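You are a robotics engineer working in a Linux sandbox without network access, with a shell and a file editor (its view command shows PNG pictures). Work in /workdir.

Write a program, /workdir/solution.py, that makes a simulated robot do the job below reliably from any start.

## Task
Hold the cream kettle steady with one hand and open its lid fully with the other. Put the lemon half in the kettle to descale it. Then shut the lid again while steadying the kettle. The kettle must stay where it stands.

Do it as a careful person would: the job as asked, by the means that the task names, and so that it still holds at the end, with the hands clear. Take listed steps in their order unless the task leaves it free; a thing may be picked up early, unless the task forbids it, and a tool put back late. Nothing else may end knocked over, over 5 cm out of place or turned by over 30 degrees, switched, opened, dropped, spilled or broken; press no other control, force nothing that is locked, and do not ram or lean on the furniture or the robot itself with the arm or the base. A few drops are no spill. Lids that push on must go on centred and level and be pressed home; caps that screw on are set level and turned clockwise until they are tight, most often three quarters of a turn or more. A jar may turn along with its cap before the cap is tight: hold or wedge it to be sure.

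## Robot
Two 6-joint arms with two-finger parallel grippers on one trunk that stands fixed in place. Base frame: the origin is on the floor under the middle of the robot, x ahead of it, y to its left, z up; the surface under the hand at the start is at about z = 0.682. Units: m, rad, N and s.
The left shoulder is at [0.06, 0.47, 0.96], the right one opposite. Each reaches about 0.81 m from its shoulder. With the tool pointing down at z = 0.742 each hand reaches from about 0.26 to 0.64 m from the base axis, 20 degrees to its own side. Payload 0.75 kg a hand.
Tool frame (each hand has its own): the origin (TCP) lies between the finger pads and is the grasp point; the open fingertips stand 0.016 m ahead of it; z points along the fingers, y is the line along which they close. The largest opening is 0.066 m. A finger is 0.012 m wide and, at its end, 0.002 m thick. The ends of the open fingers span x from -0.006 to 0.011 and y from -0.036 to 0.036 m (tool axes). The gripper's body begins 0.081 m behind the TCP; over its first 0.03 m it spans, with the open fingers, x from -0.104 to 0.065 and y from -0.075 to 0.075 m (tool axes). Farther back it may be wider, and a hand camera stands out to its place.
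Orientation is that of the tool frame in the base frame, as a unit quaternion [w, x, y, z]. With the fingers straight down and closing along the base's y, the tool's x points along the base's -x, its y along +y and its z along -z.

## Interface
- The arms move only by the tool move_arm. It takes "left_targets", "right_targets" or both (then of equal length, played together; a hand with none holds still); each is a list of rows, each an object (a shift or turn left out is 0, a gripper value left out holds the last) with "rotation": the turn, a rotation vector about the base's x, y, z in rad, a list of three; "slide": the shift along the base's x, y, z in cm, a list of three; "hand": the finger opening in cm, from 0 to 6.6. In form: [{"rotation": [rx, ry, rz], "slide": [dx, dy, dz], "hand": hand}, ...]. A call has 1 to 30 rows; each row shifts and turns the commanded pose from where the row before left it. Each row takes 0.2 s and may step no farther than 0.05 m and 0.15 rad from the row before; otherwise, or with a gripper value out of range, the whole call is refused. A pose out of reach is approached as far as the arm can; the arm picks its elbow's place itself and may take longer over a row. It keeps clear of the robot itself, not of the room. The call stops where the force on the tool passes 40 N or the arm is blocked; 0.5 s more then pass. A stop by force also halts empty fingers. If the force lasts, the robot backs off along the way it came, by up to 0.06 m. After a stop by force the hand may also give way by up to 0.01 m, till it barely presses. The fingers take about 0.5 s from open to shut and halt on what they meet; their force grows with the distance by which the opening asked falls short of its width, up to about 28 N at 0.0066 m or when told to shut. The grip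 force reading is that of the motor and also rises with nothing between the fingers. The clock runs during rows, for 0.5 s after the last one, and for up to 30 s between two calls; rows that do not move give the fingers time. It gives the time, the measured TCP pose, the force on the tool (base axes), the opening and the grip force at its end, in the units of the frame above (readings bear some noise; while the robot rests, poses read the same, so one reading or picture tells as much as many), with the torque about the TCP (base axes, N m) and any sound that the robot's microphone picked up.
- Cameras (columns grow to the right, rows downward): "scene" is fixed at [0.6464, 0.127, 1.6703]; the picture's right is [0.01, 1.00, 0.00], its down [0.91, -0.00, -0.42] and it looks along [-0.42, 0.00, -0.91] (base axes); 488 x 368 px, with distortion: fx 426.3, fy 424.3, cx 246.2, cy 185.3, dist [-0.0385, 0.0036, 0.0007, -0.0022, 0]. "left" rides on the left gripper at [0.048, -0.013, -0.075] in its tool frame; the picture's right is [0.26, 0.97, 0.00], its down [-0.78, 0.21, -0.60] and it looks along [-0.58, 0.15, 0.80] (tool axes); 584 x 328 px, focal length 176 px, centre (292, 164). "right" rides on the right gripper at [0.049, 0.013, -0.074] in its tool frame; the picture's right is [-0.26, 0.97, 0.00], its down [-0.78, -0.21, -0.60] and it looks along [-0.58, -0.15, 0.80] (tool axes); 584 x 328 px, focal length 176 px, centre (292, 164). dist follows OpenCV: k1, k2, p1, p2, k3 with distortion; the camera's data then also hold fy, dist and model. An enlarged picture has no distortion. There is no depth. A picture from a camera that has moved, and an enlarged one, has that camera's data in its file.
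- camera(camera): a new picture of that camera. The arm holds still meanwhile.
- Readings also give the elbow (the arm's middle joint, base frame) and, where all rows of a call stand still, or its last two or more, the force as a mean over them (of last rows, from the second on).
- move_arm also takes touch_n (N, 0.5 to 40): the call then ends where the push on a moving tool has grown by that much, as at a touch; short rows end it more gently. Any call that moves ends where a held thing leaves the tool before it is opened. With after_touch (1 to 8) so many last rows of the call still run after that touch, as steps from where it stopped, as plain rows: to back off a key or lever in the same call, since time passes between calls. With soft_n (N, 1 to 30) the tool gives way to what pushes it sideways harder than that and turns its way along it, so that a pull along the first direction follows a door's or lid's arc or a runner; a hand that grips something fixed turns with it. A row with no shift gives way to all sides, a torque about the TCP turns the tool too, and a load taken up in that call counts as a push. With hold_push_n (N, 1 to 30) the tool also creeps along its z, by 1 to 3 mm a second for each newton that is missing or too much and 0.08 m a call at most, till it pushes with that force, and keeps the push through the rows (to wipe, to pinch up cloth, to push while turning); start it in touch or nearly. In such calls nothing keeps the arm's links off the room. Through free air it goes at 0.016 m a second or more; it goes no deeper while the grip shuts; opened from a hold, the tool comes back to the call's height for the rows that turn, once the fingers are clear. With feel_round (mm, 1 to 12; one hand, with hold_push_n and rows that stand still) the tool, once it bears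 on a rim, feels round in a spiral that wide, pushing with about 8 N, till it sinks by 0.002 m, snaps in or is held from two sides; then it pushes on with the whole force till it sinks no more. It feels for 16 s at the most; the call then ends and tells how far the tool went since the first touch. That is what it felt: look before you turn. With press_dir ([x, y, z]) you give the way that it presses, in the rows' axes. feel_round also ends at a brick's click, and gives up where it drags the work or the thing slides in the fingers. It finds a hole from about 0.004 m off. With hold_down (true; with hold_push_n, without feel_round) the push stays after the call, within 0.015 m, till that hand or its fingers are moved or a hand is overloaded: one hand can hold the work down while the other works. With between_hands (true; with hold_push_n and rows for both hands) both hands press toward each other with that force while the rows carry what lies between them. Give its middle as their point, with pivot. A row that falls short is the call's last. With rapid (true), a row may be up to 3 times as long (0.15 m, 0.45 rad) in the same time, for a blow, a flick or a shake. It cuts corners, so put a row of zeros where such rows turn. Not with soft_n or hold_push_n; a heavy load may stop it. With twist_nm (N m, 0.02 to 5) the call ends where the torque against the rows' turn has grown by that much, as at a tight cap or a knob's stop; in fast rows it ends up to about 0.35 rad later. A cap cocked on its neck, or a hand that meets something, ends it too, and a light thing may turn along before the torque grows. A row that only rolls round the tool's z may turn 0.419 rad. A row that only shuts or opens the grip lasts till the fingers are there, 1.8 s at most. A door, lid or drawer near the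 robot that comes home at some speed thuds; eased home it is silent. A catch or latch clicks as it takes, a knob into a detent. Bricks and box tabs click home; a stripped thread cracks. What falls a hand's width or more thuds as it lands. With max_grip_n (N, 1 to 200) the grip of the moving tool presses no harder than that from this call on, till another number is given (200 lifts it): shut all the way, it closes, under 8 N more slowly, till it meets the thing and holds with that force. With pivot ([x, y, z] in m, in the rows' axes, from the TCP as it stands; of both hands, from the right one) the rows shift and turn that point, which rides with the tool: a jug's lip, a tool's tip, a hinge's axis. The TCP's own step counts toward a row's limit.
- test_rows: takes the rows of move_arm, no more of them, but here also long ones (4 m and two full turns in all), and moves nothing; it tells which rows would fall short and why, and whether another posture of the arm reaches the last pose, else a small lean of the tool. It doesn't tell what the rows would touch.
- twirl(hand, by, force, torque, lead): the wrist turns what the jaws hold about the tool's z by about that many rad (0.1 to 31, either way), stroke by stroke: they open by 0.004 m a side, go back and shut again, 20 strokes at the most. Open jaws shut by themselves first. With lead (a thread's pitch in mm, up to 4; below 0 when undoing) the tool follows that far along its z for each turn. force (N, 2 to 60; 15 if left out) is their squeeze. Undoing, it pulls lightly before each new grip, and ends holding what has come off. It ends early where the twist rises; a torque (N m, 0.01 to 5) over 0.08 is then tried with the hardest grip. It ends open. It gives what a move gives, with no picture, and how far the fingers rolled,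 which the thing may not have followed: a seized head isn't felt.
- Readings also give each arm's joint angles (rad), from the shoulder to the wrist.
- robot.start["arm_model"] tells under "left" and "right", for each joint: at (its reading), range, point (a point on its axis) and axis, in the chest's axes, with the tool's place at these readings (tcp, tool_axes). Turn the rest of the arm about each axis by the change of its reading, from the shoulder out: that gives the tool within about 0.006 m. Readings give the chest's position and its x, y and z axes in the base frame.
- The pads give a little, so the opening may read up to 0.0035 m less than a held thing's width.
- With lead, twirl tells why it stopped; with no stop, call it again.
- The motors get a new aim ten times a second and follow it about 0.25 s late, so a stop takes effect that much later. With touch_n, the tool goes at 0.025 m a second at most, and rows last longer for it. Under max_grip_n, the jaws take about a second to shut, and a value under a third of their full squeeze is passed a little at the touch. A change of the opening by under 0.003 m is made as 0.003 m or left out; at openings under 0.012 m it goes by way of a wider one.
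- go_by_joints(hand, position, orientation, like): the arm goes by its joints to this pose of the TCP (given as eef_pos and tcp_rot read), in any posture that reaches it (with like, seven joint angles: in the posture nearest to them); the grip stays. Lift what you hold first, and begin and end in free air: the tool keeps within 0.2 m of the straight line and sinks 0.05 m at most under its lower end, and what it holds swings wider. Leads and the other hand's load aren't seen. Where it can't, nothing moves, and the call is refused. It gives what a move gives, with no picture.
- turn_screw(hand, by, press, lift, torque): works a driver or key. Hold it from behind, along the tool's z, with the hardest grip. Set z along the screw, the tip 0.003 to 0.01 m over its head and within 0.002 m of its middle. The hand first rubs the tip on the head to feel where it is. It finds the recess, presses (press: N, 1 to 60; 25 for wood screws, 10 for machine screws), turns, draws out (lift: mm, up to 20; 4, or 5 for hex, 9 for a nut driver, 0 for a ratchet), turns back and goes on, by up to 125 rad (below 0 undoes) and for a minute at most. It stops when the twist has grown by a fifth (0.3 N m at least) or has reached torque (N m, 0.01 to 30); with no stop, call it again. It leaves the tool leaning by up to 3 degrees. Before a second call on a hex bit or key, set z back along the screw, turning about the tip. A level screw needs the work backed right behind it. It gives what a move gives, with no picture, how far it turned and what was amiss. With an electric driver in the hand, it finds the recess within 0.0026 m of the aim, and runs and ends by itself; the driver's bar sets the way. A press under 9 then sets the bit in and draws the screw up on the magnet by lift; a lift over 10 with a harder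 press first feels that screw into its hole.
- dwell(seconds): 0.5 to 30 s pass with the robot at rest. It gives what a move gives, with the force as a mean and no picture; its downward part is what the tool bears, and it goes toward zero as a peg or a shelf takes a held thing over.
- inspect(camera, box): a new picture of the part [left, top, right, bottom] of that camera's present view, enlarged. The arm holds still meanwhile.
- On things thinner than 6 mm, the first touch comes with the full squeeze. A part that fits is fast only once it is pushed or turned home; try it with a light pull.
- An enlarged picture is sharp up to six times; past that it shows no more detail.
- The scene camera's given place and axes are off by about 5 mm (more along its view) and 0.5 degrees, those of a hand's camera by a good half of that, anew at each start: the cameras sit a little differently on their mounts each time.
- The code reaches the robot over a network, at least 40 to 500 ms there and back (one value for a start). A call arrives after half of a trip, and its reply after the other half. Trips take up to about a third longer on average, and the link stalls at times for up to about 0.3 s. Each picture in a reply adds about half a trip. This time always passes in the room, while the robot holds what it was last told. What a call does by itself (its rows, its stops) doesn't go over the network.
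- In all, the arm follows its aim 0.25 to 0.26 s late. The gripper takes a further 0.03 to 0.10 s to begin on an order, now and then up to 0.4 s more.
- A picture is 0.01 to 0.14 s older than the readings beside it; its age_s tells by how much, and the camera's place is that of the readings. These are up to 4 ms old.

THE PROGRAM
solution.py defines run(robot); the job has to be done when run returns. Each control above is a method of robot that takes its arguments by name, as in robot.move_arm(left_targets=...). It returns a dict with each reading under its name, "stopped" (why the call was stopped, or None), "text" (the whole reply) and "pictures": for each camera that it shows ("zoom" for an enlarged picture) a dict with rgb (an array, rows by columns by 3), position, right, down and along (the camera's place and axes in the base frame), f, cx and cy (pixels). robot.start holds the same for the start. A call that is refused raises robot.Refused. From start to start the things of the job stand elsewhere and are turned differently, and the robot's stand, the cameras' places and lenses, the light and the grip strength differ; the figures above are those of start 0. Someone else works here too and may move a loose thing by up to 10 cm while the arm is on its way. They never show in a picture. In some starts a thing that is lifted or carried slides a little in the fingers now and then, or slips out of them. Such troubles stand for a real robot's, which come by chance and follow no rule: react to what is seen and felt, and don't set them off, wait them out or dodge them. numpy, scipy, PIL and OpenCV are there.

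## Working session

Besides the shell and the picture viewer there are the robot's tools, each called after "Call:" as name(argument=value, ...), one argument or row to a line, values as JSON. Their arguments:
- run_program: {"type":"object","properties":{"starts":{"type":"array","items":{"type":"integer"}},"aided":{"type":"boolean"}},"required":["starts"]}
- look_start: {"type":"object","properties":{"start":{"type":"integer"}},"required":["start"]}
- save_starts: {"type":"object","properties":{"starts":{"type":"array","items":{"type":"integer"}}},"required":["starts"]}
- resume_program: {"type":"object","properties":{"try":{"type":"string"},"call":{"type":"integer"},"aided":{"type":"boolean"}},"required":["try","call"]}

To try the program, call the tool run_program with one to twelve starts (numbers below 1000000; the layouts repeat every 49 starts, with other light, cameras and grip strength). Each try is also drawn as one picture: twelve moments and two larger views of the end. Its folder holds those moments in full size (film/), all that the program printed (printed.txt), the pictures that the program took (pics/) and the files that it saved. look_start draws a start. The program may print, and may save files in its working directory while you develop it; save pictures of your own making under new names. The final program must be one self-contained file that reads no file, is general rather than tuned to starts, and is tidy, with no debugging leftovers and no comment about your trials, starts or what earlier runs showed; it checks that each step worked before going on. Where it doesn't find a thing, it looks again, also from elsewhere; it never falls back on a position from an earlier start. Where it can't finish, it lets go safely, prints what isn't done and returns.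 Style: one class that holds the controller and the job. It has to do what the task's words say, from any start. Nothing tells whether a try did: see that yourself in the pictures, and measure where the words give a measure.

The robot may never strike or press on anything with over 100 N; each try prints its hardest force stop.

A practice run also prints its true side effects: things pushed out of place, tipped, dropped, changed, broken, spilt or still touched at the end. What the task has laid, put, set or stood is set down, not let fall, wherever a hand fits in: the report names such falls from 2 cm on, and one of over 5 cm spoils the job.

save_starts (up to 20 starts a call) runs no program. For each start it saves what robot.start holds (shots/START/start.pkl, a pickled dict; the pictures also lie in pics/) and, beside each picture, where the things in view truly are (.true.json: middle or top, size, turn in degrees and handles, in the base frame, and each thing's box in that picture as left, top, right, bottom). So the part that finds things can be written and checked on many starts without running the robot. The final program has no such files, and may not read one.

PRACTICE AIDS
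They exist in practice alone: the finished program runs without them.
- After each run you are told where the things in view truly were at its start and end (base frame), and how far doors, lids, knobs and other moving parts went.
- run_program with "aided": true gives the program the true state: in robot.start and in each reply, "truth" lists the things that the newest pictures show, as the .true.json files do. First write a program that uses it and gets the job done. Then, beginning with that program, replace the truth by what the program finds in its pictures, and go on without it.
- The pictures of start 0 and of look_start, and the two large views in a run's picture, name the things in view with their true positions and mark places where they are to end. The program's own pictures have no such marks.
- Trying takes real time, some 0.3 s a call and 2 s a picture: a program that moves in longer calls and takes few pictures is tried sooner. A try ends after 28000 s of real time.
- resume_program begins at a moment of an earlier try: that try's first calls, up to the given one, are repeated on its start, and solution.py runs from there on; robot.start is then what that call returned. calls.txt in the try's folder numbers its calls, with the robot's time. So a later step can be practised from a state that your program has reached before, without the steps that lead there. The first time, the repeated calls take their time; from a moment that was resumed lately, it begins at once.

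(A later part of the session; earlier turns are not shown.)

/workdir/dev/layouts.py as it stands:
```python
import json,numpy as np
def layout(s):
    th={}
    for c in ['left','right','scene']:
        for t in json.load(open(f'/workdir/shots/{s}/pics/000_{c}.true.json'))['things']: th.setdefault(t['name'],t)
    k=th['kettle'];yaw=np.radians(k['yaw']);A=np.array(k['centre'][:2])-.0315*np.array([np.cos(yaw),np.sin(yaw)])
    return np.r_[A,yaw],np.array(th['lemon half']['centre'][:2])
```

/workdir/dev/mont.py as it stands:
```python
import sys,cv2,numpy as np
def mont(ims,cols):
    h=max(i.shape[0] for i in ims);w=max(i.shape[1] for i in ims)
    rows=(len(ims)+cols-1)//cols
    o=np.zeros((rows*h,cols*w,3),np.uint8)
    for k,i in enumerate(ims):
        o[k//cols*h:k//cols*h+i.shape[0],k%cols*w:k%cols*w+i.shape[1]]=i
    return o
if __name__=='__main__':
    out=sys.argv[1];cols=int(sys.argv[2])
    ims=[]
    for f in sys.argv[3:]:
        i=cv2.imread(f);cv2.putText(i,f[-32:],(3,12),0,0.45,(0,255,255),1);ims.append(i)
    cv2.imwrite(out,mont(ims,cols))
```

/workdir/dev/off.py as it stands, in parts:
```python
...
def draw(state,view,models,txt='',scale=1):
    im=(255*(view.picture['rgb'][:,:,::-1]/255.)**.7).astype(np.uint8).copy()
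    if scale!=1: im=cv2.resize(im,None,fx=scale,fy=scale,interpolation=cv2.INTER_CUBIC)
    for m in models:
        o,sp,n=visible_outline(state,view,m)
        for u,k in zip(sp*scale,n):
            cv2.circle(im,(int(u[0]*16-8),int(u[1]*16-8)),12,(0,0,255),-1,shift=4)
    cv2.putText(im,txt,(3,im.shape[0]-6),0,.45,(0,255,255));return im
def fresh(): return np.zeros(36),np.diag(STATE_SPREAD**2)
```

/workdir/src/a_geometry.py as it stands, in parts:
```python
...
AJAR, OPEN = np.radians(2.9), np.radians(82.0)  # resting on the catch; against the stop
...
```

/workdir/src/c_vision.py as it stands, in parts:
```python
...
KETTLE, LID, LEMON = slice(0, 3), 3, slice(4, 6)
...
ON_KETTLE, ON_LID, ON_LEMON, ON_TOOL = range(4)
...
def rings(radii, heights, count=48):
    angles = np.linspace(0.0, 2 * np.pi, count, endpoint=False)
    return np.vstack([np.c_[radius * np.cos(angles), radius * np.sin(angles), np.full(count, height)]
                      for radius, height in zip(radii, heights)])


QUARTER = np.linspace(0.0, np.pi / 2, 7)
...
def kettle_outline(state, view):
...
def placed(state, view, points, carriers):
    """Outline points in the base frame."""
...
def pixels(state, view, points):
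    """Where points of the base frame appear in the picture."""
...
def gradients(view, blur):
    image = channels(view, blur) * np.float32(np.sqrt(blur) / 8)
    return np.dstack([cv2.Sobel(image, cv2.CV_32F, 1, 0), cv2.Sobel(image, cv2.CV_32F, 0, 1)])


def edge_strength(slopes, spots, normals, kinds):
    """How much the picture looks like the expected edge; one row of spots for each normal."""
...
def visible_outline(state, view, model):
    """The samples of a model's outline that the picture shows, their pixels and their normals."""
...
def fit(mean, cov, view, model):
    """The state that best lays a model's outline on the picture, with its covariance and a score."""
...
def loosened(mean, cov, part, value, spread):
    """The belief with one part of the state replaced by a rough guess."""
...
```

```bash
cd /workdir; sed -n 1,62p runs/018_start0/printed.txt | cut -c1-150; echo ......; sed -n 1,60p runs/018_start6/printed.txt | cut -c1-150
```

```text
    0  see 1 left 0.49 n56 s0 ok K [0. 0. 0.] lid 0.0 L [0. 0.] [-0.  0. -0.  0.  0.  0.]
    0  see 2 right 0.71 n56 s4 ok K [0. 0. 0.] lid 0.0 L [0. 0.] [-0. -0. -0. -0. -0. -0.]
    0  see 3 scene 0.49 n298 s1 ok K [0.445 0.15  3.72 ] lid 0.0 L [0. 0.] 
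    4  see 4 left 0.43 n56 s5 ok K [0.445 0.15  3.72 ] lid 0.0 L [0. 0.] [ 0. -0.  0.  0.  0. -0.]
    8  see 5 right 0.69 n56 s2 ok K [0.445 0.15  3.72 ] lid 0.0 L [0. 0.] [ 0. -0. -0. -0. -0. -0.]
    8  see 6 scene 0.48 n298 s0 ok K [0.444 0.15  3.719] lid 0.0 L [0. 0.] 
    8  see 7 scene 0.55 n299 s0 ok K [0.444 0.15  3.724] lid 1.0 L [0. 0.] 
    8  > open_lid
    8   > hold_kettle
    8    plan right 0.9 {'at': 16.0, 'azimuth': 52.5, 'elevation': 24.0, 'flip': 1.0, 'roll': 0.0, 'shy': -0.003}
   17    gap r 0.044 -> 0.0439 0.2
   22    see 8 right 0.48 n130 s3 ok K [0.446 0.153 3.724] lid 1.0 L [0. 0.] [-10.  -5.   5.   0.  -7. -68.]
   25    move r err [-0.5  0.2 -1.7] calls 1 F17
   25    see 9 right 0.43 n102 s2 ok K [0.446 0.154 3.722] lid 1.0 L [0. 0.] [ -7.  -1.   7.  17.  -4. -70.]
   27    move r err [-0.2  0.5 -1.3] calls 1 F18
   28    gap r 0.0 -> 0.0212 28.2
   30    lean r [-1.5  0.  -5. ] moved [ 0.2 -0.1 -2.5] F17 gap 0.0212
   30   TRUE after hold_kettle K [0.42, 0.137] -147.0 tilt 0 lid -0.0 L [0.467, -0.033, 0.695] tilt 0
   30   > grip_knob
   31    gap l 0.048 -> 0.0481 0.0
   34    see 10 left 0.43 n178 s1 ok K [0.444 0.155 3.733] lid 0.5 L [0. 0.] [-5.  4. -5. 25. 17.  6.]
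   36    move l err [ 0.3  1.  -3.5] calls 1 F6
   36    see 11 left 0.38 n122 s4 ok K [0.445 0.155 3.733] lid 0.5 L [0. 0.] [-13.   7.  -9.  33.  15. -13.]
   41    move l err [-0.2  0.3 -1.9] calls 5 F6
   42    gap l 0.0 -> 0.023 28.4
   42   TRUE after grip_knob K [0.42, 0.137] -145.0 tilt 0 lid -0.0 L [0.467, -0.033, 0.695] tilt 0
   42   > free_catch
   43    lean l [0.3 0.  3. ] moved [ 0.7 -0.1  0.2] F14 gap 0.023
   44    lean l [0.6 0.  6. ] moved [2.1 1.3 4.3] F12 gap 0.023
   45    lean r [-1.5  0.  -5. ] moved [-0.   2.4 -2.1] F13 gap 0.0209
   45   TRUE after free_catch K [0.42, 0.136] -146.0 tilt 0 lid 4.0 L [0.467, -0.033, 0.695] tilt 0
   63   follow l err [ 1.1 -0.7  1.8] F10
   63   TRUE  K [0.419, 0.137] -144.0 tilt 0 lid 82.0 L [0.467, -0.033, 0.695] tilt 0
   66   gap l 0.044 -> 0.0437 0.0
   69   move l err [-0.8  2.2 -0.8] calls 1 F15
   69   see 12 left 0.38 n133 s7 ok K [0.442 0.157 3.76 ] lid 2.0 L [0. 0.] [-13.  -1.   4.  39.  15. -10.]
   69  TRUE after open_lid K [0.419, 0.137] -144.0 tilt 0 lid 81.8 L [0.467, -0.033, 0.695] tilt 0
Setback while trying to open the lid: the lid did not stay open
   69  > recover
   76   gap r 0.044 -> 0.0437 0.0
   80   move r err [ 0.1 -3.2 -5.3] calls 1 F18
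   85   see 13 scene 0.42 n301 s1 ok K [0.443 0.157 3.767] lid 1.8 L [0. 0.] 
   85   see 14 scene 0.46 n300 s1 ok K [0.442 0.157 3.775] lid 0.6 L [0. 0.] 
   85  TRUE after recover K [0.419, 0.137] -144.0 tilt 0 lid 81.8 L [0.467, -0.033, 0.695] tilt 0
   85  > open_lid
   85   > hold_kettle
   85    plan right 0.9 {'at': 16.0, 'azimuth': 45.0, 'elevation': 24.0, 'flip': 1.0, 'roll': 0.0, 'shy': -0.003}
   98    see 15 right 0.47 n128 s2 ok K [0.442 0.157 3.78 ] lid 0.6 L [0. 0.] [ -1.  -1.   8.  31.  -4. -86.]
  101    move r err [ 1.2 -1.4 -0.2] calls 1 F17
  101    see 16 right 0.46 n125 s0 ok K [0.442 0.157 3.781] lid 0.6 L [0. 0.] [ -1.   0.   9.  32.  -2. -86.]
  107    move r err [-0.2  3.2  4.3] calls 5 F15
  108    gap r 0.0 -> 0.023 27.5
  109    lean r [-1.5  0.  -5. ] moved [-1.5 -2.2  3.6] F13 gap 0.0228
  109   TRUE after hold_kettle K [0.418, 0.137] -145.0 tilt 0 lid 81.9 L [0.467, -0.033, 0.695] tilt 0
  109   > grip_knob
  110    gap l 0.048 -> 0.0478 0.0
  113    see 17 left 0.41 n170 s1 ok K [0.441 0.159 3.769] lid 0.3 L [0. 0.] [-13.   0.   3.  41.  12.  -9.]
  116    move l err [ 0.8  1.  -0.6] calls 1 F15
  116    see 18 left 0.37 n122 s5 ok K [0.441 0.158 3.771] lid -0.1 L [0. 0.] [-11.  -6.   4.  42.  11.  -6.]
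  120    move l err [ 2.1  1.5 -0.8] calls 5 F6
  121    gap l 0.0 -> 0.0 19.1
  121   TRUE after grip_knob K [0.418, 0.137] -144.0 tilt 0 lid 81.8 L [0.467, -0.033, 0.695] tilt 0
......
    0  see 1 left 0.53 n56 s3 ok K [0. 0. 0.] lid 0.0 L [0. 0.] [-0.  0.  0. -0. -0.  0.]
    0  see 2 right 0.71 n56 s1 ok K [0. 0. 0.] lid 0.0 L [0. 0.] [ 0.  0.  0. -0.  0.  0.]
    0  see 3 scene 0.54 n314 s2 ok K [0.473 0.228 4.712] lid 0.0 L [0. 0.] 
    5  see 4 left 0.44 n56 s7 ok K [0.473 0.228 4.712] lid 0.0 L [0. 0.] [-0. -0. -0. -0.  0. -0.]
    9  see 5 right 0.67 n56 s9 ok K [0.473 0.228 4.712] lid 0.0 L [0. 0.] [-0.  0.  0. -0. -0. -0.]
    9  see 6 scene 0.56 n314 s0 ok K [0.473 0.229 4.711] lid 0.0 L [0. 0.] 
    9  see 7 scene 0.58 n309 s1 ok K [0.472 0.228 4.712] lid 1.1 L [0. 0.] 
    9  > open_lid
    9   > hold_kettle
    9    plan right 2.4 {'at': 16.0, 'azimuth': 337.5, 'elevation': 12.0, 'flip': 1.0, 'roll': 0.0, 'shy': -0.003}
   16    gap r 0.044 -> 0.044 0.1
   21    see 8 right 0.41 n194 s8 ok K [0.469 0.221 4.713] lid -0.2 L [0. 0.] [ 24.  16. -18. -24.  25. -25.]
   24    move r err [ 1.3 -1.1 -0.3] calls 1 F20
   24    see 9 right 0.41 n216 s2 ok K [0.47  0.22  4.716] lid -0.6 L [0. 0.] [ 18.  19. -19. -30.  35. -24.]
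   28    move r err [ 0.3 -0.8 -1.1] calls 2 F21
   29    gap r 0.0 -> 0.0205 33.3
   32    lean r [-1.5  0.  -5. ] moved [ 1.2 -1.1 -2.4] F12 gap 0.0205
   32   TRUE after hold_kettle K [0.471, 0.189] -90.0 tilt 0 lid -0.0 L [0.428, -0.087, 0.695] tilt 0
   32   > grip_knob
   33    gap l 0.048 -> 0.048 0.0
   38    see 10 left 0.48 n108 s5 ok K [0.469 0.221 4.726] lid -0.9 L [0. 0.] [ -5.  17.   7.  25. -50. -73.]
   41    move l err [ 1.5 -1.5  2.4] calls 1 F13
   41    see 11 left 0.41 n86 s2 ok K [0.469 0.22  4.724] lid -1.1 L [0. 0.] [ -2.  14.   9.  32. -51. -79.]
   43    move l err [-0.2 -0.3 -0.6] calls 1 F12
   44    gap l 0.0 -> 0.0227 32.6
   44   TRUE after grip_knob K [0.471, 0.189] -90.0 tilt 0 lid -0.0 L [0.428, -0.087, 0.695] tilt 0
   44   > free_catch
   46    lean l [0.3 0.  3. ] moved [ 0.1  0.5 -0.6] F16 gap 0.0227
   47    lean l [0.6 0.  6. ] moved [3.3 2.1 9.6] F16 gap 0.0225
   48    lean r [-1.5  0.  -5. ] moved [ 0.3 -2.1 -3.7] F12 gap 0.0203
   48   TRUE after free_catch K [0.472, 0.189] -91.0 tilt 0 lid 9.3 L [0.428, -0.087, 0.695] tilt 0
   66   follow l err [-3.2  0.3  1.5] F20
   66   TRUE  K [0.472, 0.19] -91.0 tilt 0 lid 82.0 L [0.428, -0.087, 0.695] tilt 0
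   68   gap l 0.044 -> 0.0437 0.1
   70   move l err [ 0.6 -2.5 -4.7] calls 1 F7
   70   see 12 left 0.48 n124 s6 ok K [0.47  0.22  4.725] lid 7.6 L [0. 0.] [ -6.  10.  -1.   8. -35. -61.]
   70  TRUE after open_lid K [0.472, 0.19] -91.0 tilt 0 lid 81.8 L [0.428, -0.087, 0.695] tilt 0
Setback while trying to open the lid: the lid did not stay open
   70  > recover
   81   gap r 0.044 -> 0.0442 0.0
   85   move r err [-0.1 -0.9 -4.8] calls 1 F19
   91   see 13 scene 0.42 n311 s1 ok K [0.473 0.22  4.675] lid 4.8 L [0. 0.] 
   91   see 14 scene 0.50 n277 s1 ok K [0.472 0.22  4.686] lid 80.6 L [0. 0.] 
   91  TRUE after recover K [0.472, 0.19] -91.0 tilt 0 lid 81.9 L [0.428, -0.087, 0.695] tilt 0
   91  > open_lid
   91   > hold_kettle
   91    plan right 1.9 {'at': 16.0, 'azimuth': 337.5, 'elevation': 12.0, 'flip': 1.0, 'roll': 0.0, 'shy': -0.003}
  102    see 15 right 0.40 n217 s1 ok K [0.472 0.22  4.69 ] lid 82.0 L [0. 0.] [ 17.  19. -17. -35.  35. -25.]
  106    move r err [-1.1  0.  -3.8] calls 1 F19
  106    see 16 right 0.39 n213 s1 ok K [0.472 0.219 4.691] lid 81.9 L [0. 0.] [ 15.  18. -19. -37.  35. -23.]
  112    move r err [-0.8  1.6  3.6] calls 5 F19
  113    gap r 0.0 -> 0.0215 33.4
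  115    lean r [-1.5  0.  -5. ] moved [-1.5 -0.7  2.7] F10 gap 0.0213
  115   TRUE after hold_kettle K [0.472, 0.19] -91.0 tilt 0 lid 81.8 L [0.428, -0.087, 0.695] tilt 0
  115   > grip_knob
  116    gap l 0.048 -> 0.0478 0.1
  123    see 17 left 0.42 n181 s4 ok K [0.472 0.219 4.717] lid 81.2 L [0. 0.] [-12.  10.  -2.  13. -38. -57.]
  125    move l err [ 1.   0.  -0.2] calls 1 F16
  125    see 18 left 0.40 n142 s2 ok K [0.472 0.218 4.723] lid 80.9 L [0. 0.] [-10.   7.  -2.  12. -37. -58.]
  127    move l err [-0.6  0.1 -0.5] calls 1 F16
```

```bash
cd /workdir; python dev/mont.py /tmp/m.png 3 runs/018_start0/v12.jpg runs/018_start0/v14.jpg runs/018_start0/v17.jpg runs/018_start6/v12.jpg runs/018_start6/v14.jpg runs/018_start6/v17.jpg; ls runs/018_start0/pics | head -8; cat runs/018_start0/pics/*zoom*.json | head -c 900; sed -n 8,200p runs/018_start7/printed.txt | cut -c1-150 | head -75
```

```text
000_left.json
000_left.png
000_right.json
000_right.png
000_scene.json
000_scene.png
002_left.json
002_left.png
{"position": [0.6464, 0.127, 1.6703], "right": [0.005, 1.0, 0.0], "down": [0.908, -0.0046, -0.419], "along": [-0.419, 0.0021, -0.908], "f": 824.1, "cx": 228.1, "cy": 22.0, "age_s": 0.102}{"position": [0.6464, 0.127, 1.6703], "right": [0.005, 1.0, 0.0], "down": [0.908, -0.0046, -0.419], "along": [-0.419, 0.0021, -0.908], "f": 828.4, "cx": 227.0, "cy": 22.1, "age_s": 0.126}{"position": [0.6464, 0.127, 1.6703], "right": [0.005, 1.0, 0.0], "down": [0.908, -0.0046, -0.419], "along": [-0.419, 0.0021, -0.908], "f": 824.1, "cx": 227.1, "cy": 23.9, "age_s": 0.118}{"position": [0.6464, 0.127, 1.6703], "right": [0.005, 1.0, 0.0], "down": [0.908, -0.0046, -0.419], "along": [-0.419, 0.0021, -0.908], "f": 824.1, "cx": 227.1, "cy": 23.9, "age_s": 0.108}{"position": [0.6464, 0.127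, 1.6703], "right": [0.005, 1.0, 0.0], "down": [0.908, -0.0046, -0.419], "along": [-0.419, 0.0021, -0.908], "f": 828.7, "cx":    9  > open_lid
    9   > hold_kettle
    9    plan right 1.3 {'at': 22.0, 'azimuth': 90.0, 'elevation': 24.0, 'flip': 1.0, 'roll': 0.0, 'shy': -0.003}
   16    gap r 0.044 -> 0.0439 0.0
   23    see 8 right 0.49 n86 s5 ok K [0.411 0.113 3.003] lid 0.0 L [0. 0.] [-10.  12.  -9. -55.  37.  18.]
   25    move r err [ 0.1 -0.7 -2. ] calls 1 F17
   25    see 9 right 0.45 n82 s2 ok K [0.41  0.113 3.   ] lid 0.0 L [0. 0.] [ -9.  10. -10. -69.  34.  20.]
   28    move r err [-0.1 -0.8  0.1] calls 1 F19
   28    gap r 0.0 -> 0.0198 33.6
   30    lean r [-1.5  0.  -5. ] moved [-1.4  1.3 -1.2] F13 gap 0.0198
   30   TRUE after hold_kettle K [0.371, 0.121] 173.0 tilt 0 lid -0.0 L [0.343, -0.124, 0.695] tilt 0
   30   > grip_knob
   31    gap l 0.048 -> 0.048 0.1
   34    see 10 left 0.57 n131 s1 ok K [0.407 0.114 3.001] lid 0.5 L [0. 0.] [  9.   5.  -7. -21.  -6.   6.]
   36    move l err [-0.4  1.9 -3.1] calls 1 F7
   36    see 11 left 0.51 n74 s2 ok K [0.406 0.114 3.007] lid -0.0 L [0. 0.] [ 10.   8.  -9. -25.  -5.  18.]
   41    move l err [-1.9  1.3 -3.8] calls 5 F8
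   43    gap l 0.0 -> 0.0227 32.8
   43   TRUE after grip_knob K [0.372, 0.121] 173.0 tilt 0 lid -0.0 L [0.343, -0.124, 0.695] tilt 0
   43   > free_catch
   44    lean l [0.3 0.  3. ] moved [2.7 2.2 1.5] F8 gap 0.0227
   45    lean l [0.6 0.  6. ] moved [2.2 3.2 3.1] F10 gap 0.0227
   45    lean r [-1.5  0.  -5. ] moved [-4.6  2.3 -1.4] F13 gap 0.0198
   45   TRUE after free_catch K [0.374, 0.119] 172.0 tilt 0 lid 5.1 L [0.343, -0.124, 0.695] tilt 0
   50   follow l err [0.7 1.6 0.8] F22
   50   TRUE  K [0.373, 0.121] 174.0 tilt 1 lid 82.0 L [0.343, -0.124, 0.695] tilt 0
   52   gap l 0.044 -> 0.0443 0.1
   54   move l err [0.2 1.1 1.3] calls 1 F8
   54   see 12 left 0.57 n182 s5 ok K [0.405 0.114 3.026] lid 79.4 L [0. 0.] [  9.   6.  -7. -34.   3.  -3.]
   54  TRUE after open_lid K [0.375, 0.119] 173.0 tilt 0 lid 81.9 L [0.343, -0.124, 0.695] tilt 0
   54  see 13 scene 0.48 n56 s0 ok K [0.405 0.114 3.025] lid 82.0 L [ 0.346 -0.125] 
   63  gap r 0.044 -> 0.0437 0.1
   66  move r err [ 1.4 -3.3 -5.2] calls 1 F18
   66  > pick_lemon
   66   plan right 0.0 {'azimuth': 230.0, 'elevation': 85.0, 'flip': 1.0}
   68   gap r 0.066 -> 0.0657 0.2
   74   see 14 right 0.49 n63 s20 ok K [0.405 0.112 3.023] lid 82.0 L [ 0.35  -0.125] [  1.  -8.  -3. -58.  24.  19.]
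   76   move r err [ 2.  -0.6  0.6] calls 1 F16
   76   see 15 right 0.65 n62 s1 ok K [0.405 0.112 3.023] lid 82.0 L [ 0.35  -0.124] [  1. -11.  -3. -59.  24.  19.]
   77   move r err [-1.3  1.9 -0.1] calls 1 F16
   77   see 16 right 0.60 n64 s2 ok K [0.405 0.112 3.023] lid 82.0 L [ 0.349 -0.125] [  1.  -7.  -3. -58.  24.  19.]
   82   move r err [1.4 1.2 3. ] calls 5 F25
   87   gap r 0.0 -> 0.0644 4.4
   88   gap r 0.066 -> 0.0644 4.5
   88  TRUE after pick_lemon K [0.374, 0.119] 173.0 tilt 0 lid 81.9 L [0.343, -0.124, 0.695] tilt 0
   91  move r err [ 3.1 -1.5  0.2] calls 2 F9
   94  see 17 scene 0.47 n56 s1 ok K [0.405 0.112 3.023] lid 82.0 L [ 0.345 -0.127] 
   94  > pick_lemon
   94   plan right 0.0 {'azimuth': 230.0, 'elevation': 85.0, 'flip': 1.0}
  100   see 18 right 0.60 n62 s10 ok K [0.405 0.112 3.024] lid 82.0 L [ 0.348 -0.125] [  1. -15.  -3. -55.  37.  17.]
  101   move r err [-0.5 -1.  -0.3] calls 1 F15
  101   see 19 right 0.65 n62 s1 ok K [0.405 0.112 3.024] lid 82.0 L [ 0.348 -0.126] [  1. -12.  -3. -55.  36.  17.]
  103   move r err [-0.8  1.8  0.2] calls 1 F16
  103   see 20 right 0.60 n64 s3 ok K [0.405 0.112 3.024] lid 82.0 L [ 0.347 -0.127] [  1.  -7.  -3. -55.  35.  18.]
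  107   move r err [2.3 0.6 3.3] calls 5 F34
  113   gap r 0.0 -> 0.0637 5.8
  114   gap r 0.066 -> 0.0637 5.6
  114  TRUE after pick_lemon K [0.374, 0.119] 173.0 tilt 0 lid 81.9 L [0.343, -0.124, 0.695] tilt 0
  117  move r err [ 2.3 -0.9  2.2] calls 2 F9
  120  see 21 scene 0.47 n56 s1 ok K [0.405 0.112 3.024] lid 82.0 L [ 0.346 -0.127] 
  120  > pick_lemon
  120   plan right 0.0 {'azimuth': 230.0, 'elevation': 85.0, 'flip': 1.0}
  125   see 22 right 0.63 n62 s8 ok K [0.405 0.113 3.025] lid 82.0 L [ 0.348 -0.125] [  1. -14.  -7. -53.  45.  17.]
  127   move r err [-0.1 -0.8  1.2] calls 1 F16
  127   see 23 right 0.65 n62 s1 ok K [0.405 0.113 3.025] lid 82.0 L [ 0.347 -0.126] [  1. -11.  -7. -53.  44.  17.]
  128   move r err [-0.7  1.2  0. ] calls 1 F16
  128   see 24 right 0.59 n64 s3 ok K [0.405 0.113 3.025] lid 82.0 L [ 0.347 -0.127] [  1.  -6.  -7. -52.  44.  17.]
  132   !! stopped in row 1 (right hand): the force on the tool passed its limit at 40 N (the readings are from after the stop); the commanded pose is
  132  TRUE after pick_lemon K [0.374, 0.119] 173.0 tilt 0 lid 81.9 L [0.343, -0.124, 0.695] tilt 0
Setback while trying to put the lemon half in the kettle: the right arm was stopped
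  132  > recover
  134   move r err [0.7 3.1 5.4] calls 1 F18
  137   see 25 scene 0.48 n288 s1 ok K [0.409 0.111 3.013] lid 82.1 L [ 0.346 -0.127] 
  137   see 26 scene 0.51 n287 s1 ok K [0.409 0.111 3.022] lid 84.3 L [ 0.346 -0.127] 
  137  TRUE after recover K [0.374, 0.119] 173.0 tilt 0 lid 81.9 L [0.343, -0.124, 0.695] tilt 0
```

View /tmp/m.png

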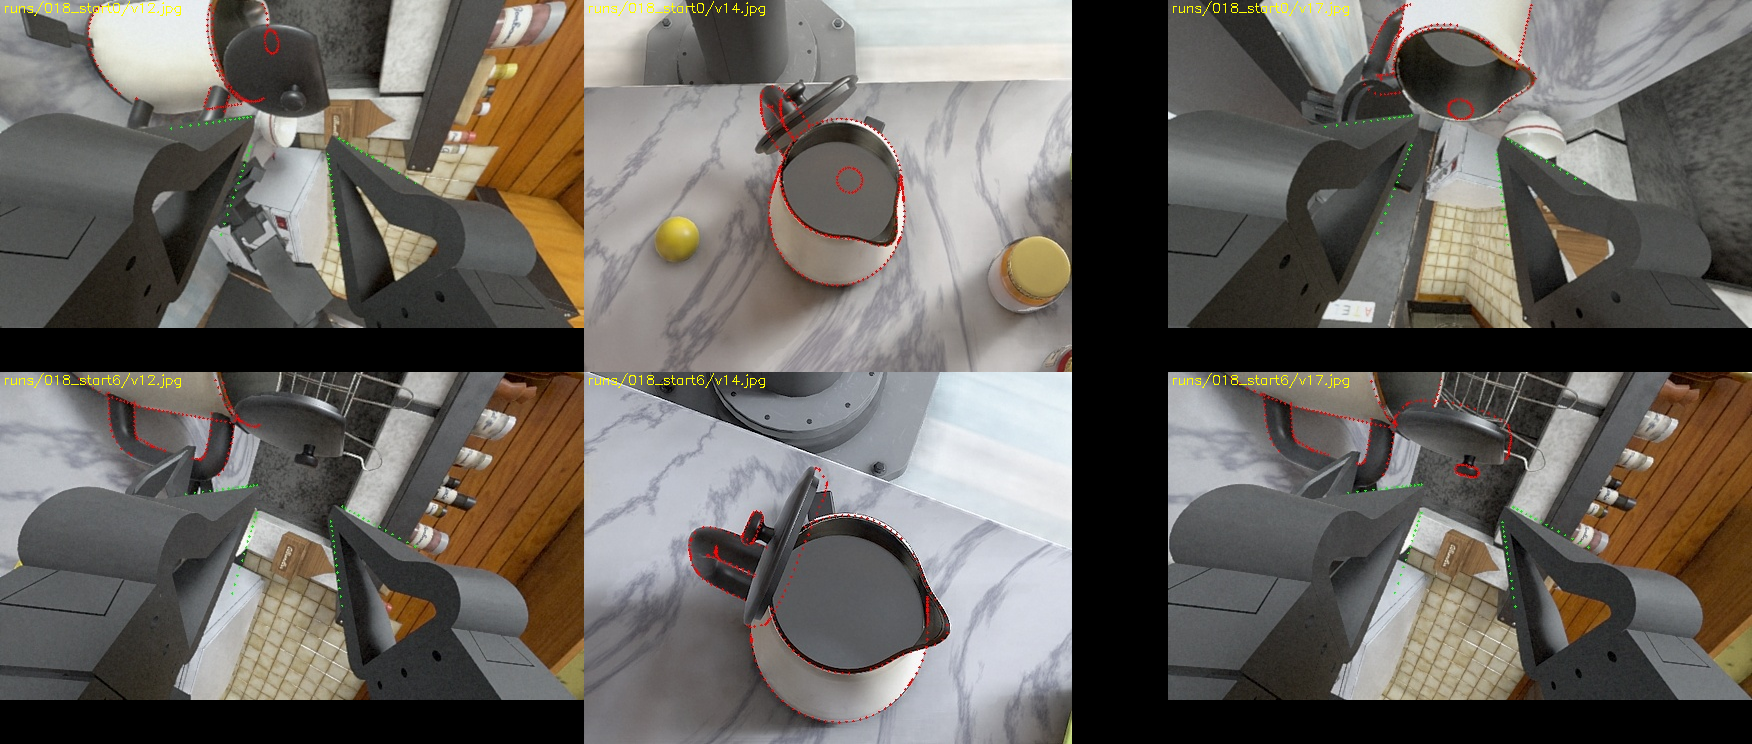

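```bash
cd /workdir; ls runs/018_start0/pics runs/018_start6/pics runs/017_start30/pics | grep zoom.png | tr '\n' ' '; python - <<'E'
import cv2,glob,numpy as np
fs=[sorted(glob.glob(f'runs/{r}/pics/*zoom.png'))[i] for r,i in (('018_start0',1),('018_start6',1),('018_start7',1),('017_start30',3))]
ims=[]
for f in fs:
    im=cv2.imread(f); im=(255*(im/255.)**.55).astype(np.uint8)
    im=cv2.resize(im,None,fx=2,fy=2,interpolation=cv2.INTER_CUBIC)[:600,150:850]
    ims.append(cv2.copyMakeBorder(im,0,600-im.shape[0],0,700-im.shape[1],0))
cv2.imwrite('/tmp/m.png',np.vstack([np.hstack(ims[:2]),np.hstack(ims[2:])]))
E
```

```text
009_zoom.png 076_zoom.png 090_zoom.png 187_zoom.png 250_zoom.png 283_zoom.png 303_zoom.png 008_zoom.png 067_zoom.png 113_zoom.png 151_zoom.png 192_zoom.png 009_zoom.png 066_zoom.png 141_zoom.png 206_zoom.png 258_zoom.png 
```

View /tmp/m.png

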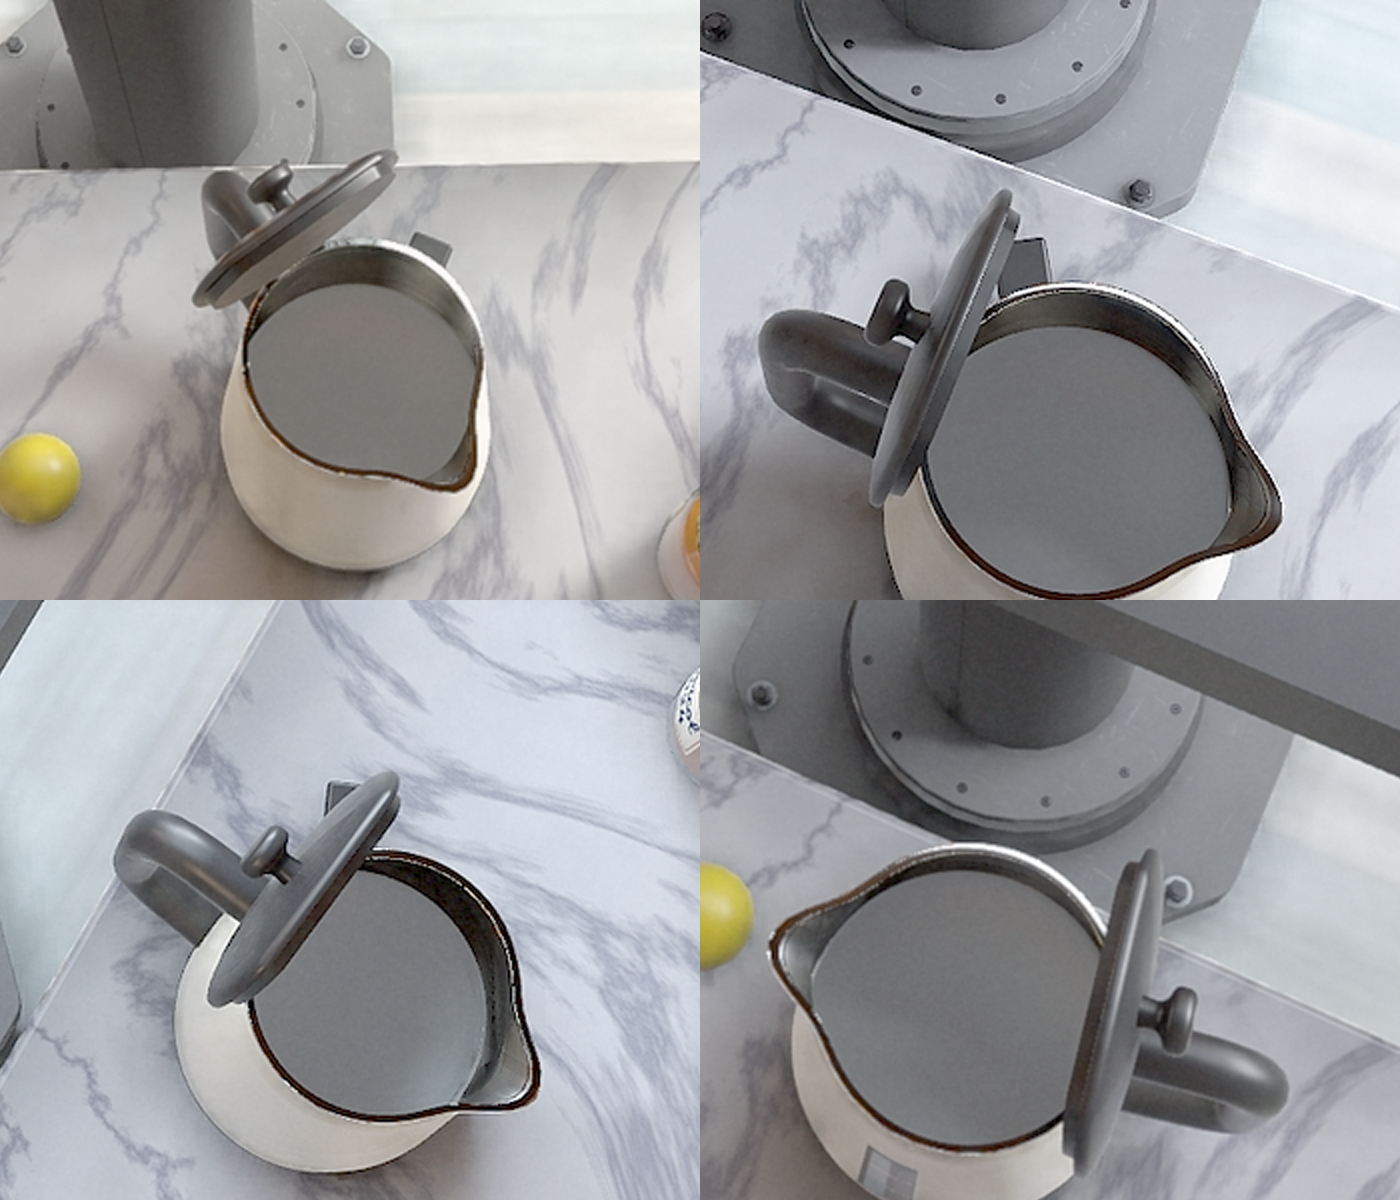

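```bash
cd /workdir; cat > dev/lidfit.py <<'E'
from off import *
import glob
def loadpic(f):
    p=json.load(open(f[:-4]+'.json')); p['rgb']=cv2.imread(f)[:,:,::-1].copy(); return p
none=lambda st:(np.array([[9.,9,9]]),np.array([.01]))
data=[]
for r,idx,c,yaw in (('018_start0',[1,2,3,4],(.418,.137),-144),('018_start6',[1,2],(.472,.19),-91),('018_start7',[1,2,3],(.374,.119),173),('017_start30',[3,5,6],(.355,.122),99)):
    fs=sorted(glob.glob(f'../runs/{r}/pics/*zoom.png'))
    for i in idx:
        if i>=len(fs): continue
        v=SimpleNamespace(camera='scene',picture=loadpic(fs[i]),joints=None,gap=None,obstacles=none)
        a=np.radians(yaw);m,C=fresh();m,C=loosened(m,C,KETTLE,[c[0]-.0315*np.cos(a),c[1]-.0315*np.sin(a),a],[.002,.002,.02]);m,C=loosened(m,C,LID,OPEN,.001)
        def nolid(s,v):
            o=kettle_outline(s,v);return o[o[:,9]==ON_KETTLE]
        f=fit(m,C,v,nolid);data.append((v,f.mean,f.cov));print(r,i,round(f.score,2),f.mean[:3])
pickle.dump([(v.picture,m,C) for v,m,C in data],open('liddata.pkl','wb'))
def lidonly(s,v):
    o=kettle_outline(s,v);return o
ims=[]
for k in (0,4,6,9):
    v,m,C=data[k];im=draw(m,v,[lidonly],scale=3)
    c=pixels(m,v,placed(m,v,np.array([[0.0,0,.2]]),np.array([ON_LID])))[0]*3
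    im=cv2.copyMakeBorder(im,400,400,400,400,0);x,y=c.astype(int)+400
    ims.append(im[y-300:y+300,x-330:x+330])
cv2.imwrite('/tmp/m.png',np.vstack([np.hstack(ims[:2]),np.hstack(ims[2:])]))
E
cd dev; python lidfit.py
```

```text
018_start0 1 0.53 [ 0.443  0.155 -2.51 ]
018_start0 2 0.52 [ 0.443  0.155 -2.506]
018_start0 3 0.52 [ 0.443  0.155 -2.493]
018_start0 4 0.51 [ 0.443  0.155 -2.491]
018_start6 1 0.57 [ 0.473  0.222 -1.596]
018_start6 2 0.43 [ 0.473  0.221 -1.631]
018_start7 1 0.57 [0.406 0.115 3.023]
018_start7 2 0.57 [0.406 0.115 3.023]
018_start7 3 0.58 [0.406 0.115 3.023]
017_start30 3 0.49 [0.36  0.091 1.745]
017_start30 5 0.46 [0.36  0.091 1.729]
017_start30 6 0.47 [0.36  0.092 1.714]
```

View /tmp/m.png

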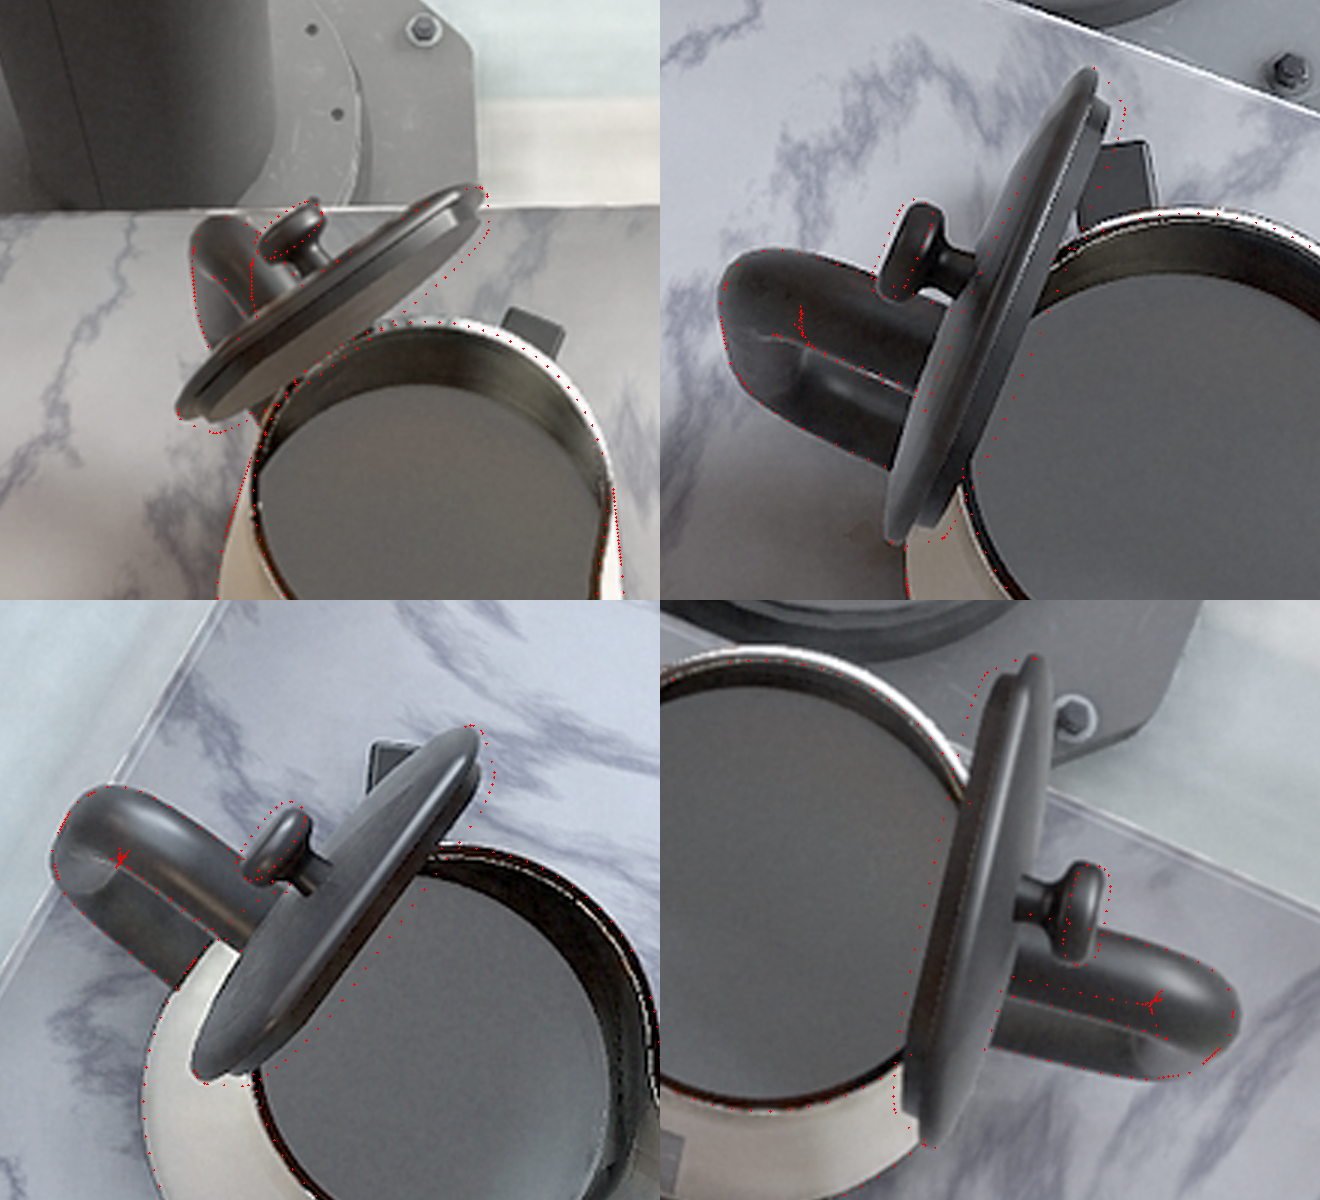

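```bash
cd /workdir/dev; cat > lidfit2.py <<'E'
from off import *
import off
none=lambda st:(np.array([[9.,9,9]]),np.array([.01]))
data=[(SimpleNamespace(camera='scene',picture=p,joints=None,gap=None,obstacles=none),m,C) for p,m,C in pickle.load(open('liddata.pkl','rb'))]
G=[gradients(v,1.0) for v,_,_ in data]
P=dict(R=.0584,zb=.197,z1=.199,z2=.2015,z3=.2045,z4=.207,front=-.047,pr=.0525,pb=.1925,pf=-.044,kz=.2225,kr=.0118,kh=.004,kx=-.0129)
def build(P):
    off.LID_CLOUD=np.maximum(rings(P['R']*np.array([1.0,1.0,.94,.75,.4]),[P['zb'],P['z1'],P['z2'],P['z3'],P['z4']]),[P['front'],-1,0])
    off.PLUG_CLOUD=np.maximum(rings([P['pr']],[P['pb']]),[P['pf'],-1,0])
    off.KNOB_CLOUD=np.array([P['kx'],0,P['kz']])+rings(P['kr']-0.004*(1-np.sin(2*QUARTER)),P['kh']*np.cos(2*QUARTER),24)
def score(P):
    build(P);t=0
    for (v,m,C),g in zip(data,G):
        o,sp,n=visible_outline(m,v,kettle_outline);k=o[:,9]==ON_LID
        t+=np.sqrt(edge_strength(g,sp[k][:,None],n[k],o[k,6:9])).mean()
    return t/len(data)
for it in range(3):
    build(P)
    for i,(v,m,C) in enumerate(data):
        m0,C0=loosened(m,C,LID,OPEN,.001); f=fit(m0,C0*2,v,kettle_outline); data[i]=(v,f.mean,C)
    for k in P:
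        c=[(score({**P,k:P[k]+d}),P[k]+d) for d in np.array([-2,-1,-.5,0,.5,1,2])*1e-3*(1 if it<2 else .5)]
        P[k]=max(c)[1]
    print(round(max(c)[0],4),{k:round(v*1e3,1) for k,v in P.items()},flush=True)
build(P);ims=[]
for k in (0,4,6,9):
    v,m,C=data[k];im=draw(m,v,[kettle_outline],scale=3)
    c=pixels(m,v,placed(m,v,np.array([[0.0,0,.2]]),np.array([ON_LID])))[0]*3
    im=cv2.copyMakeBorder(im,400,400,400,400,0);x,y=c.astype(int)+400
    ims.append(im[y-270:y+270,x-250:x+250])
cv2.imwrite('/tmp/m.png',np.hstack(ims))
E
time python lidfit2.py
cat > fric.py <<'E'
from off import *
import glob
R=[]
for f in sys.argv[1:]:
    rec=pickle.load(open(f'../runs/{f}/rec.pkl','rb'))
    print(f)
    n=0
    for a,b in zip(rec,rec[1:]):
        if b['ctx'] and b['ctx'][0]=='drive' and b['ctx'][2]==0.015 and not b['st']:
            h=b['ctx'][1];da=(b['aim'][h]-a['aim'][h])*1e3;dq=(b['q'][h]-a['q'][h])*1e3;e=(b['aim'][h]-b['q'][h])*1e3
            n+=1
            if n<42: print('%4.0f'%b['t'],h[0],'da',' '.join('%4.0f'%x for x in da),' dq',' '.join('%4.0f'%x for x in dq),' e',' '.join('%4.0f'%x for x in e))
E
python fric.py 018_start0
```

```text
0.2851 {'R': np.float64(57.4), 'zb': np.float64(198.0), 'z1': np.float64(201.0), 'z2': np.float64(202.5), 'z3': np.float64(204.5), 'z4': np.float64(205.0), 'front': np.float64(-45.0), 'pr': np.float64(52.0), 'pb': np.float64(192.5), 'pf': np.float64(-44.0), 'kz': np.float64(222.0), 'kr': np.float64(11.8), 'kh': np.float64(4.0), 'kx': np.float64(-14.9)}
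0.3332 {'R': np.float64(55.4), 'zb': np.float64(200.0), 'z1': np.float64(199.0), 'z2': np.float64(202.0), 'z3': np.float64(202.5), 'z4': np.float64(203.0), 'front': np.float64(-47.0), 'pr': np.float64(51.5), 'pb': np.float64(192.5), 'pf': np.float64(-42.0), 'kz': np.float64(222.0), 'kr': np.float64(11.8), 'kh': np.float64(4.0), 'kx': np.float64(-14.9)}
0.3539 {'R': np.float64(54.4), 'zb': np.float64(199.5), 'z1': np.float64(199.2), 'z2': np.float64(202.2), 'z3': np.float64(202.8), 'z4': np.float64(202.5), 'front': np.float64(-46.0), 'pr': np.float64(51.5), 'pb': np.float64(192.5), 'pf': np.float64(-42.0), 'kz': np.float64(221.5), 'kr': np.float64(11.8), 'kh': np.float64(4.2), 'kx': np.float64(-14.6)}
018_start0
  25 r da   86  150 -223   25  -65  119  dq   87  153 -225   21  -67  122  e    2   -7  -10    8   -2    4
  27 r da   36   90 -144  -29  -50   45  dq   37   94 -145  -14  -49   44  e    1  -11   -9   -7   -3    5
  36 l da  -71   86   50  -78 -180   20  dq  -69   91   33  -80 -185   29  e   -3   -7    4   -9   -5   -1
  38 l da  -28   55  -31  -30  -54   25  dq  -30   54  -21  -26  -51   18  e   -1   -6   -6  -12   -8    6
  38 l da   10    1   34   -4   -3    7  dq    9    2   21   -9   -7   12  e   -0   -7    6   -7   -3    1
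  39 l da  -15   -1  -31   13   16  -17  dq  -11    0   -9    7    9  -16  e   -5   -7  -16   -0    4   -0
  40 l da   12   -1   -0  -10  -17   23  dq    7    0   -5   -5   -5   21  e    0   -8  -11   -5   -7    1
  41 l da  -11   -1   27   11    0  -22  dq   -5    0    9    7   -7  -17  e   -6   -9    7   -1   -0   -4
  69 l da -217 -153   42 -156  185   57  dq -218 -120   42 -161  192   68  e   -6  -31    2    0    6   -3
  80 r da -116 -237  355  -24  110  -93  dq -112 -232  340  -19  108  -96  e   -3  -45    4   -5    7    2
 101 r da   58  142 -216   -9  -64   62  dq   54  141 -215  -12  -64   68  e    7   -5  -12    4   -4    2
 103 r da   37   97 -145   -3  -48   37  dq   40  100 -139   10  -45   31  e    4   -8  -19   -9   -7    8
 104 r da  -11  -37   -6  -13   -3    6  dq   -5    0   -9  -23   -4   12  e   -2  -45  -16    1   -6    1
 105 r da   10   -3   25   18    1  -18  dq    7    0    5   16   -3  -15  e    1  -48    4    3   -2   -2
 106 r da  -13   -3  -24  -14   16   21  dq  -11   -6    0  -10   10   17  e   -1  -45  -21   -1    5    1
 107 r da   14   37   -2   12  -18  -20  dq   12   -1   -9   14  -14  -17  e    1   -7  -14   -3    1   -2
 116 l da  -71  112   -7  -54 -130   41  dq  -69  115  -11  -49 -126   34  e   -3   -4  -14  -12   -7    8
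 117 l da  -40   67   -4  -32  -69   17  dq  -42   71  -12  -37  -70   21  e   -1   -8   -6   -7   -6    5
 118 l da   10  -38   30   13    1  -16  dq    8    2   12    6    0   -8  e    2  -48   11   -0   -5   -3
 119 l da  -14   -6  -26   -9    1   16  dq  -10  -12   -3   -2   -1   10  e   -2  -42  -12   -8   -2    4
 120 l da   12   40   -1    1   14  -18  dq    5    2    0   -4    5  -14  e    5   -3  -13   -3    7   -0
 120 l da   -1    4   -1   13  -15   20  dq    2    5    0    6  -11   25  e    2   -4  -15    4    3   -5
 125 l da  108 -210   -5   70  215  -55  dq  106 -180   -7   67  218  -56  e    4  -39   -9    1    0   -2
 134 r da -102 -244  369  -16  113  -76  dq  -95 -241  362    0  108  -86  e   -4  -43   -2   -8    6    3
 155 r da   61  142 -214    3  -64   47  dq   59  145 -216   -2  -68   59  e    4   -8  -11    3   -0   -6
 157 r da   35   94 -142    1  -43   28  dq   33   89 -137    3  -42   24  e    6   -4  -16    1   -2   -2
 158 r da    2    5   -5   -2   -1    4  dq    4    5   -3    2    0   -1  e    4   -4  -18   -2   -3    4
 159 r da  -10   -0   -2   -4   -1    5  dq   -4    2   -5   -3   -1    3  e   -3   -7  -15   -3   -4    6
 169 l da  -71  111   -5  -57 -142   39  dq  -68  112   -2  -62 -140   38  e   -5   -4  -16   -7   -8    6
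 171 l da  -51   61  -11   13  -78  -20  dq  -53   61  -10    6  -82   -7  e   -4   -4  -17    0   -4   -7
 176 l da  116 -215    1   71  214  -43  dq  111 -185    7   67  204  -41  e    4  -34  -19    3    8   -7
 184 r da -102 -243  368  -18  112  -86  dq  -96 -237  355   -6  106  -91  e   -5  -45    2  -14   10    9
 205 r da   62  142 -210   20  -61   46  dq   61  143 -211   17  -61   49  e    2   -5  -12    4   -1    5
 207 r da   36   94 -141  -14  -48   36  dq   33   94 -131    2  -39   28  e    5   -4  -22  -13  -10   13
 208 r da    3    0  -10   -8   -9    8  dq    5    2  -12   -9  -15    5  e    2   -6  -21  -12   -4   16
 217 l da  -80  119  -11  -66 -146   33  dq  -73  119  -17  -73 -142   49  e   -9   -1  -10   -3   -8  -10
 219 l da  -44   65    1  -17  -74    1  dq  -49   66    8  -16  -75   -5  e   -5   -2  -17   -4   -7   -4
 220 l da   13   -1   -7   -1   13    6  dq    5    4  -10    0    4    2  e    3   -7  -15   -4    2    0
 220 l da   -0  -39   25   -1  -15    4  dq    2   -5   12   -2  -13    7  e    1  -41   -2   -3    0   -3
 221 l da  -10   -0  -31    1   22  -15  dq   -4   -2  -19    2   20  -11  e   -6  -39  -15   -4    3   -7
 222 l da   10   36   32   -1  -22   20  dq    4    2   19   -5  -14   16  e   -0   -5   -2   -0   -5   -3
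real	0m17.747s
user	0m20.323s
sys	0m0.943s
```

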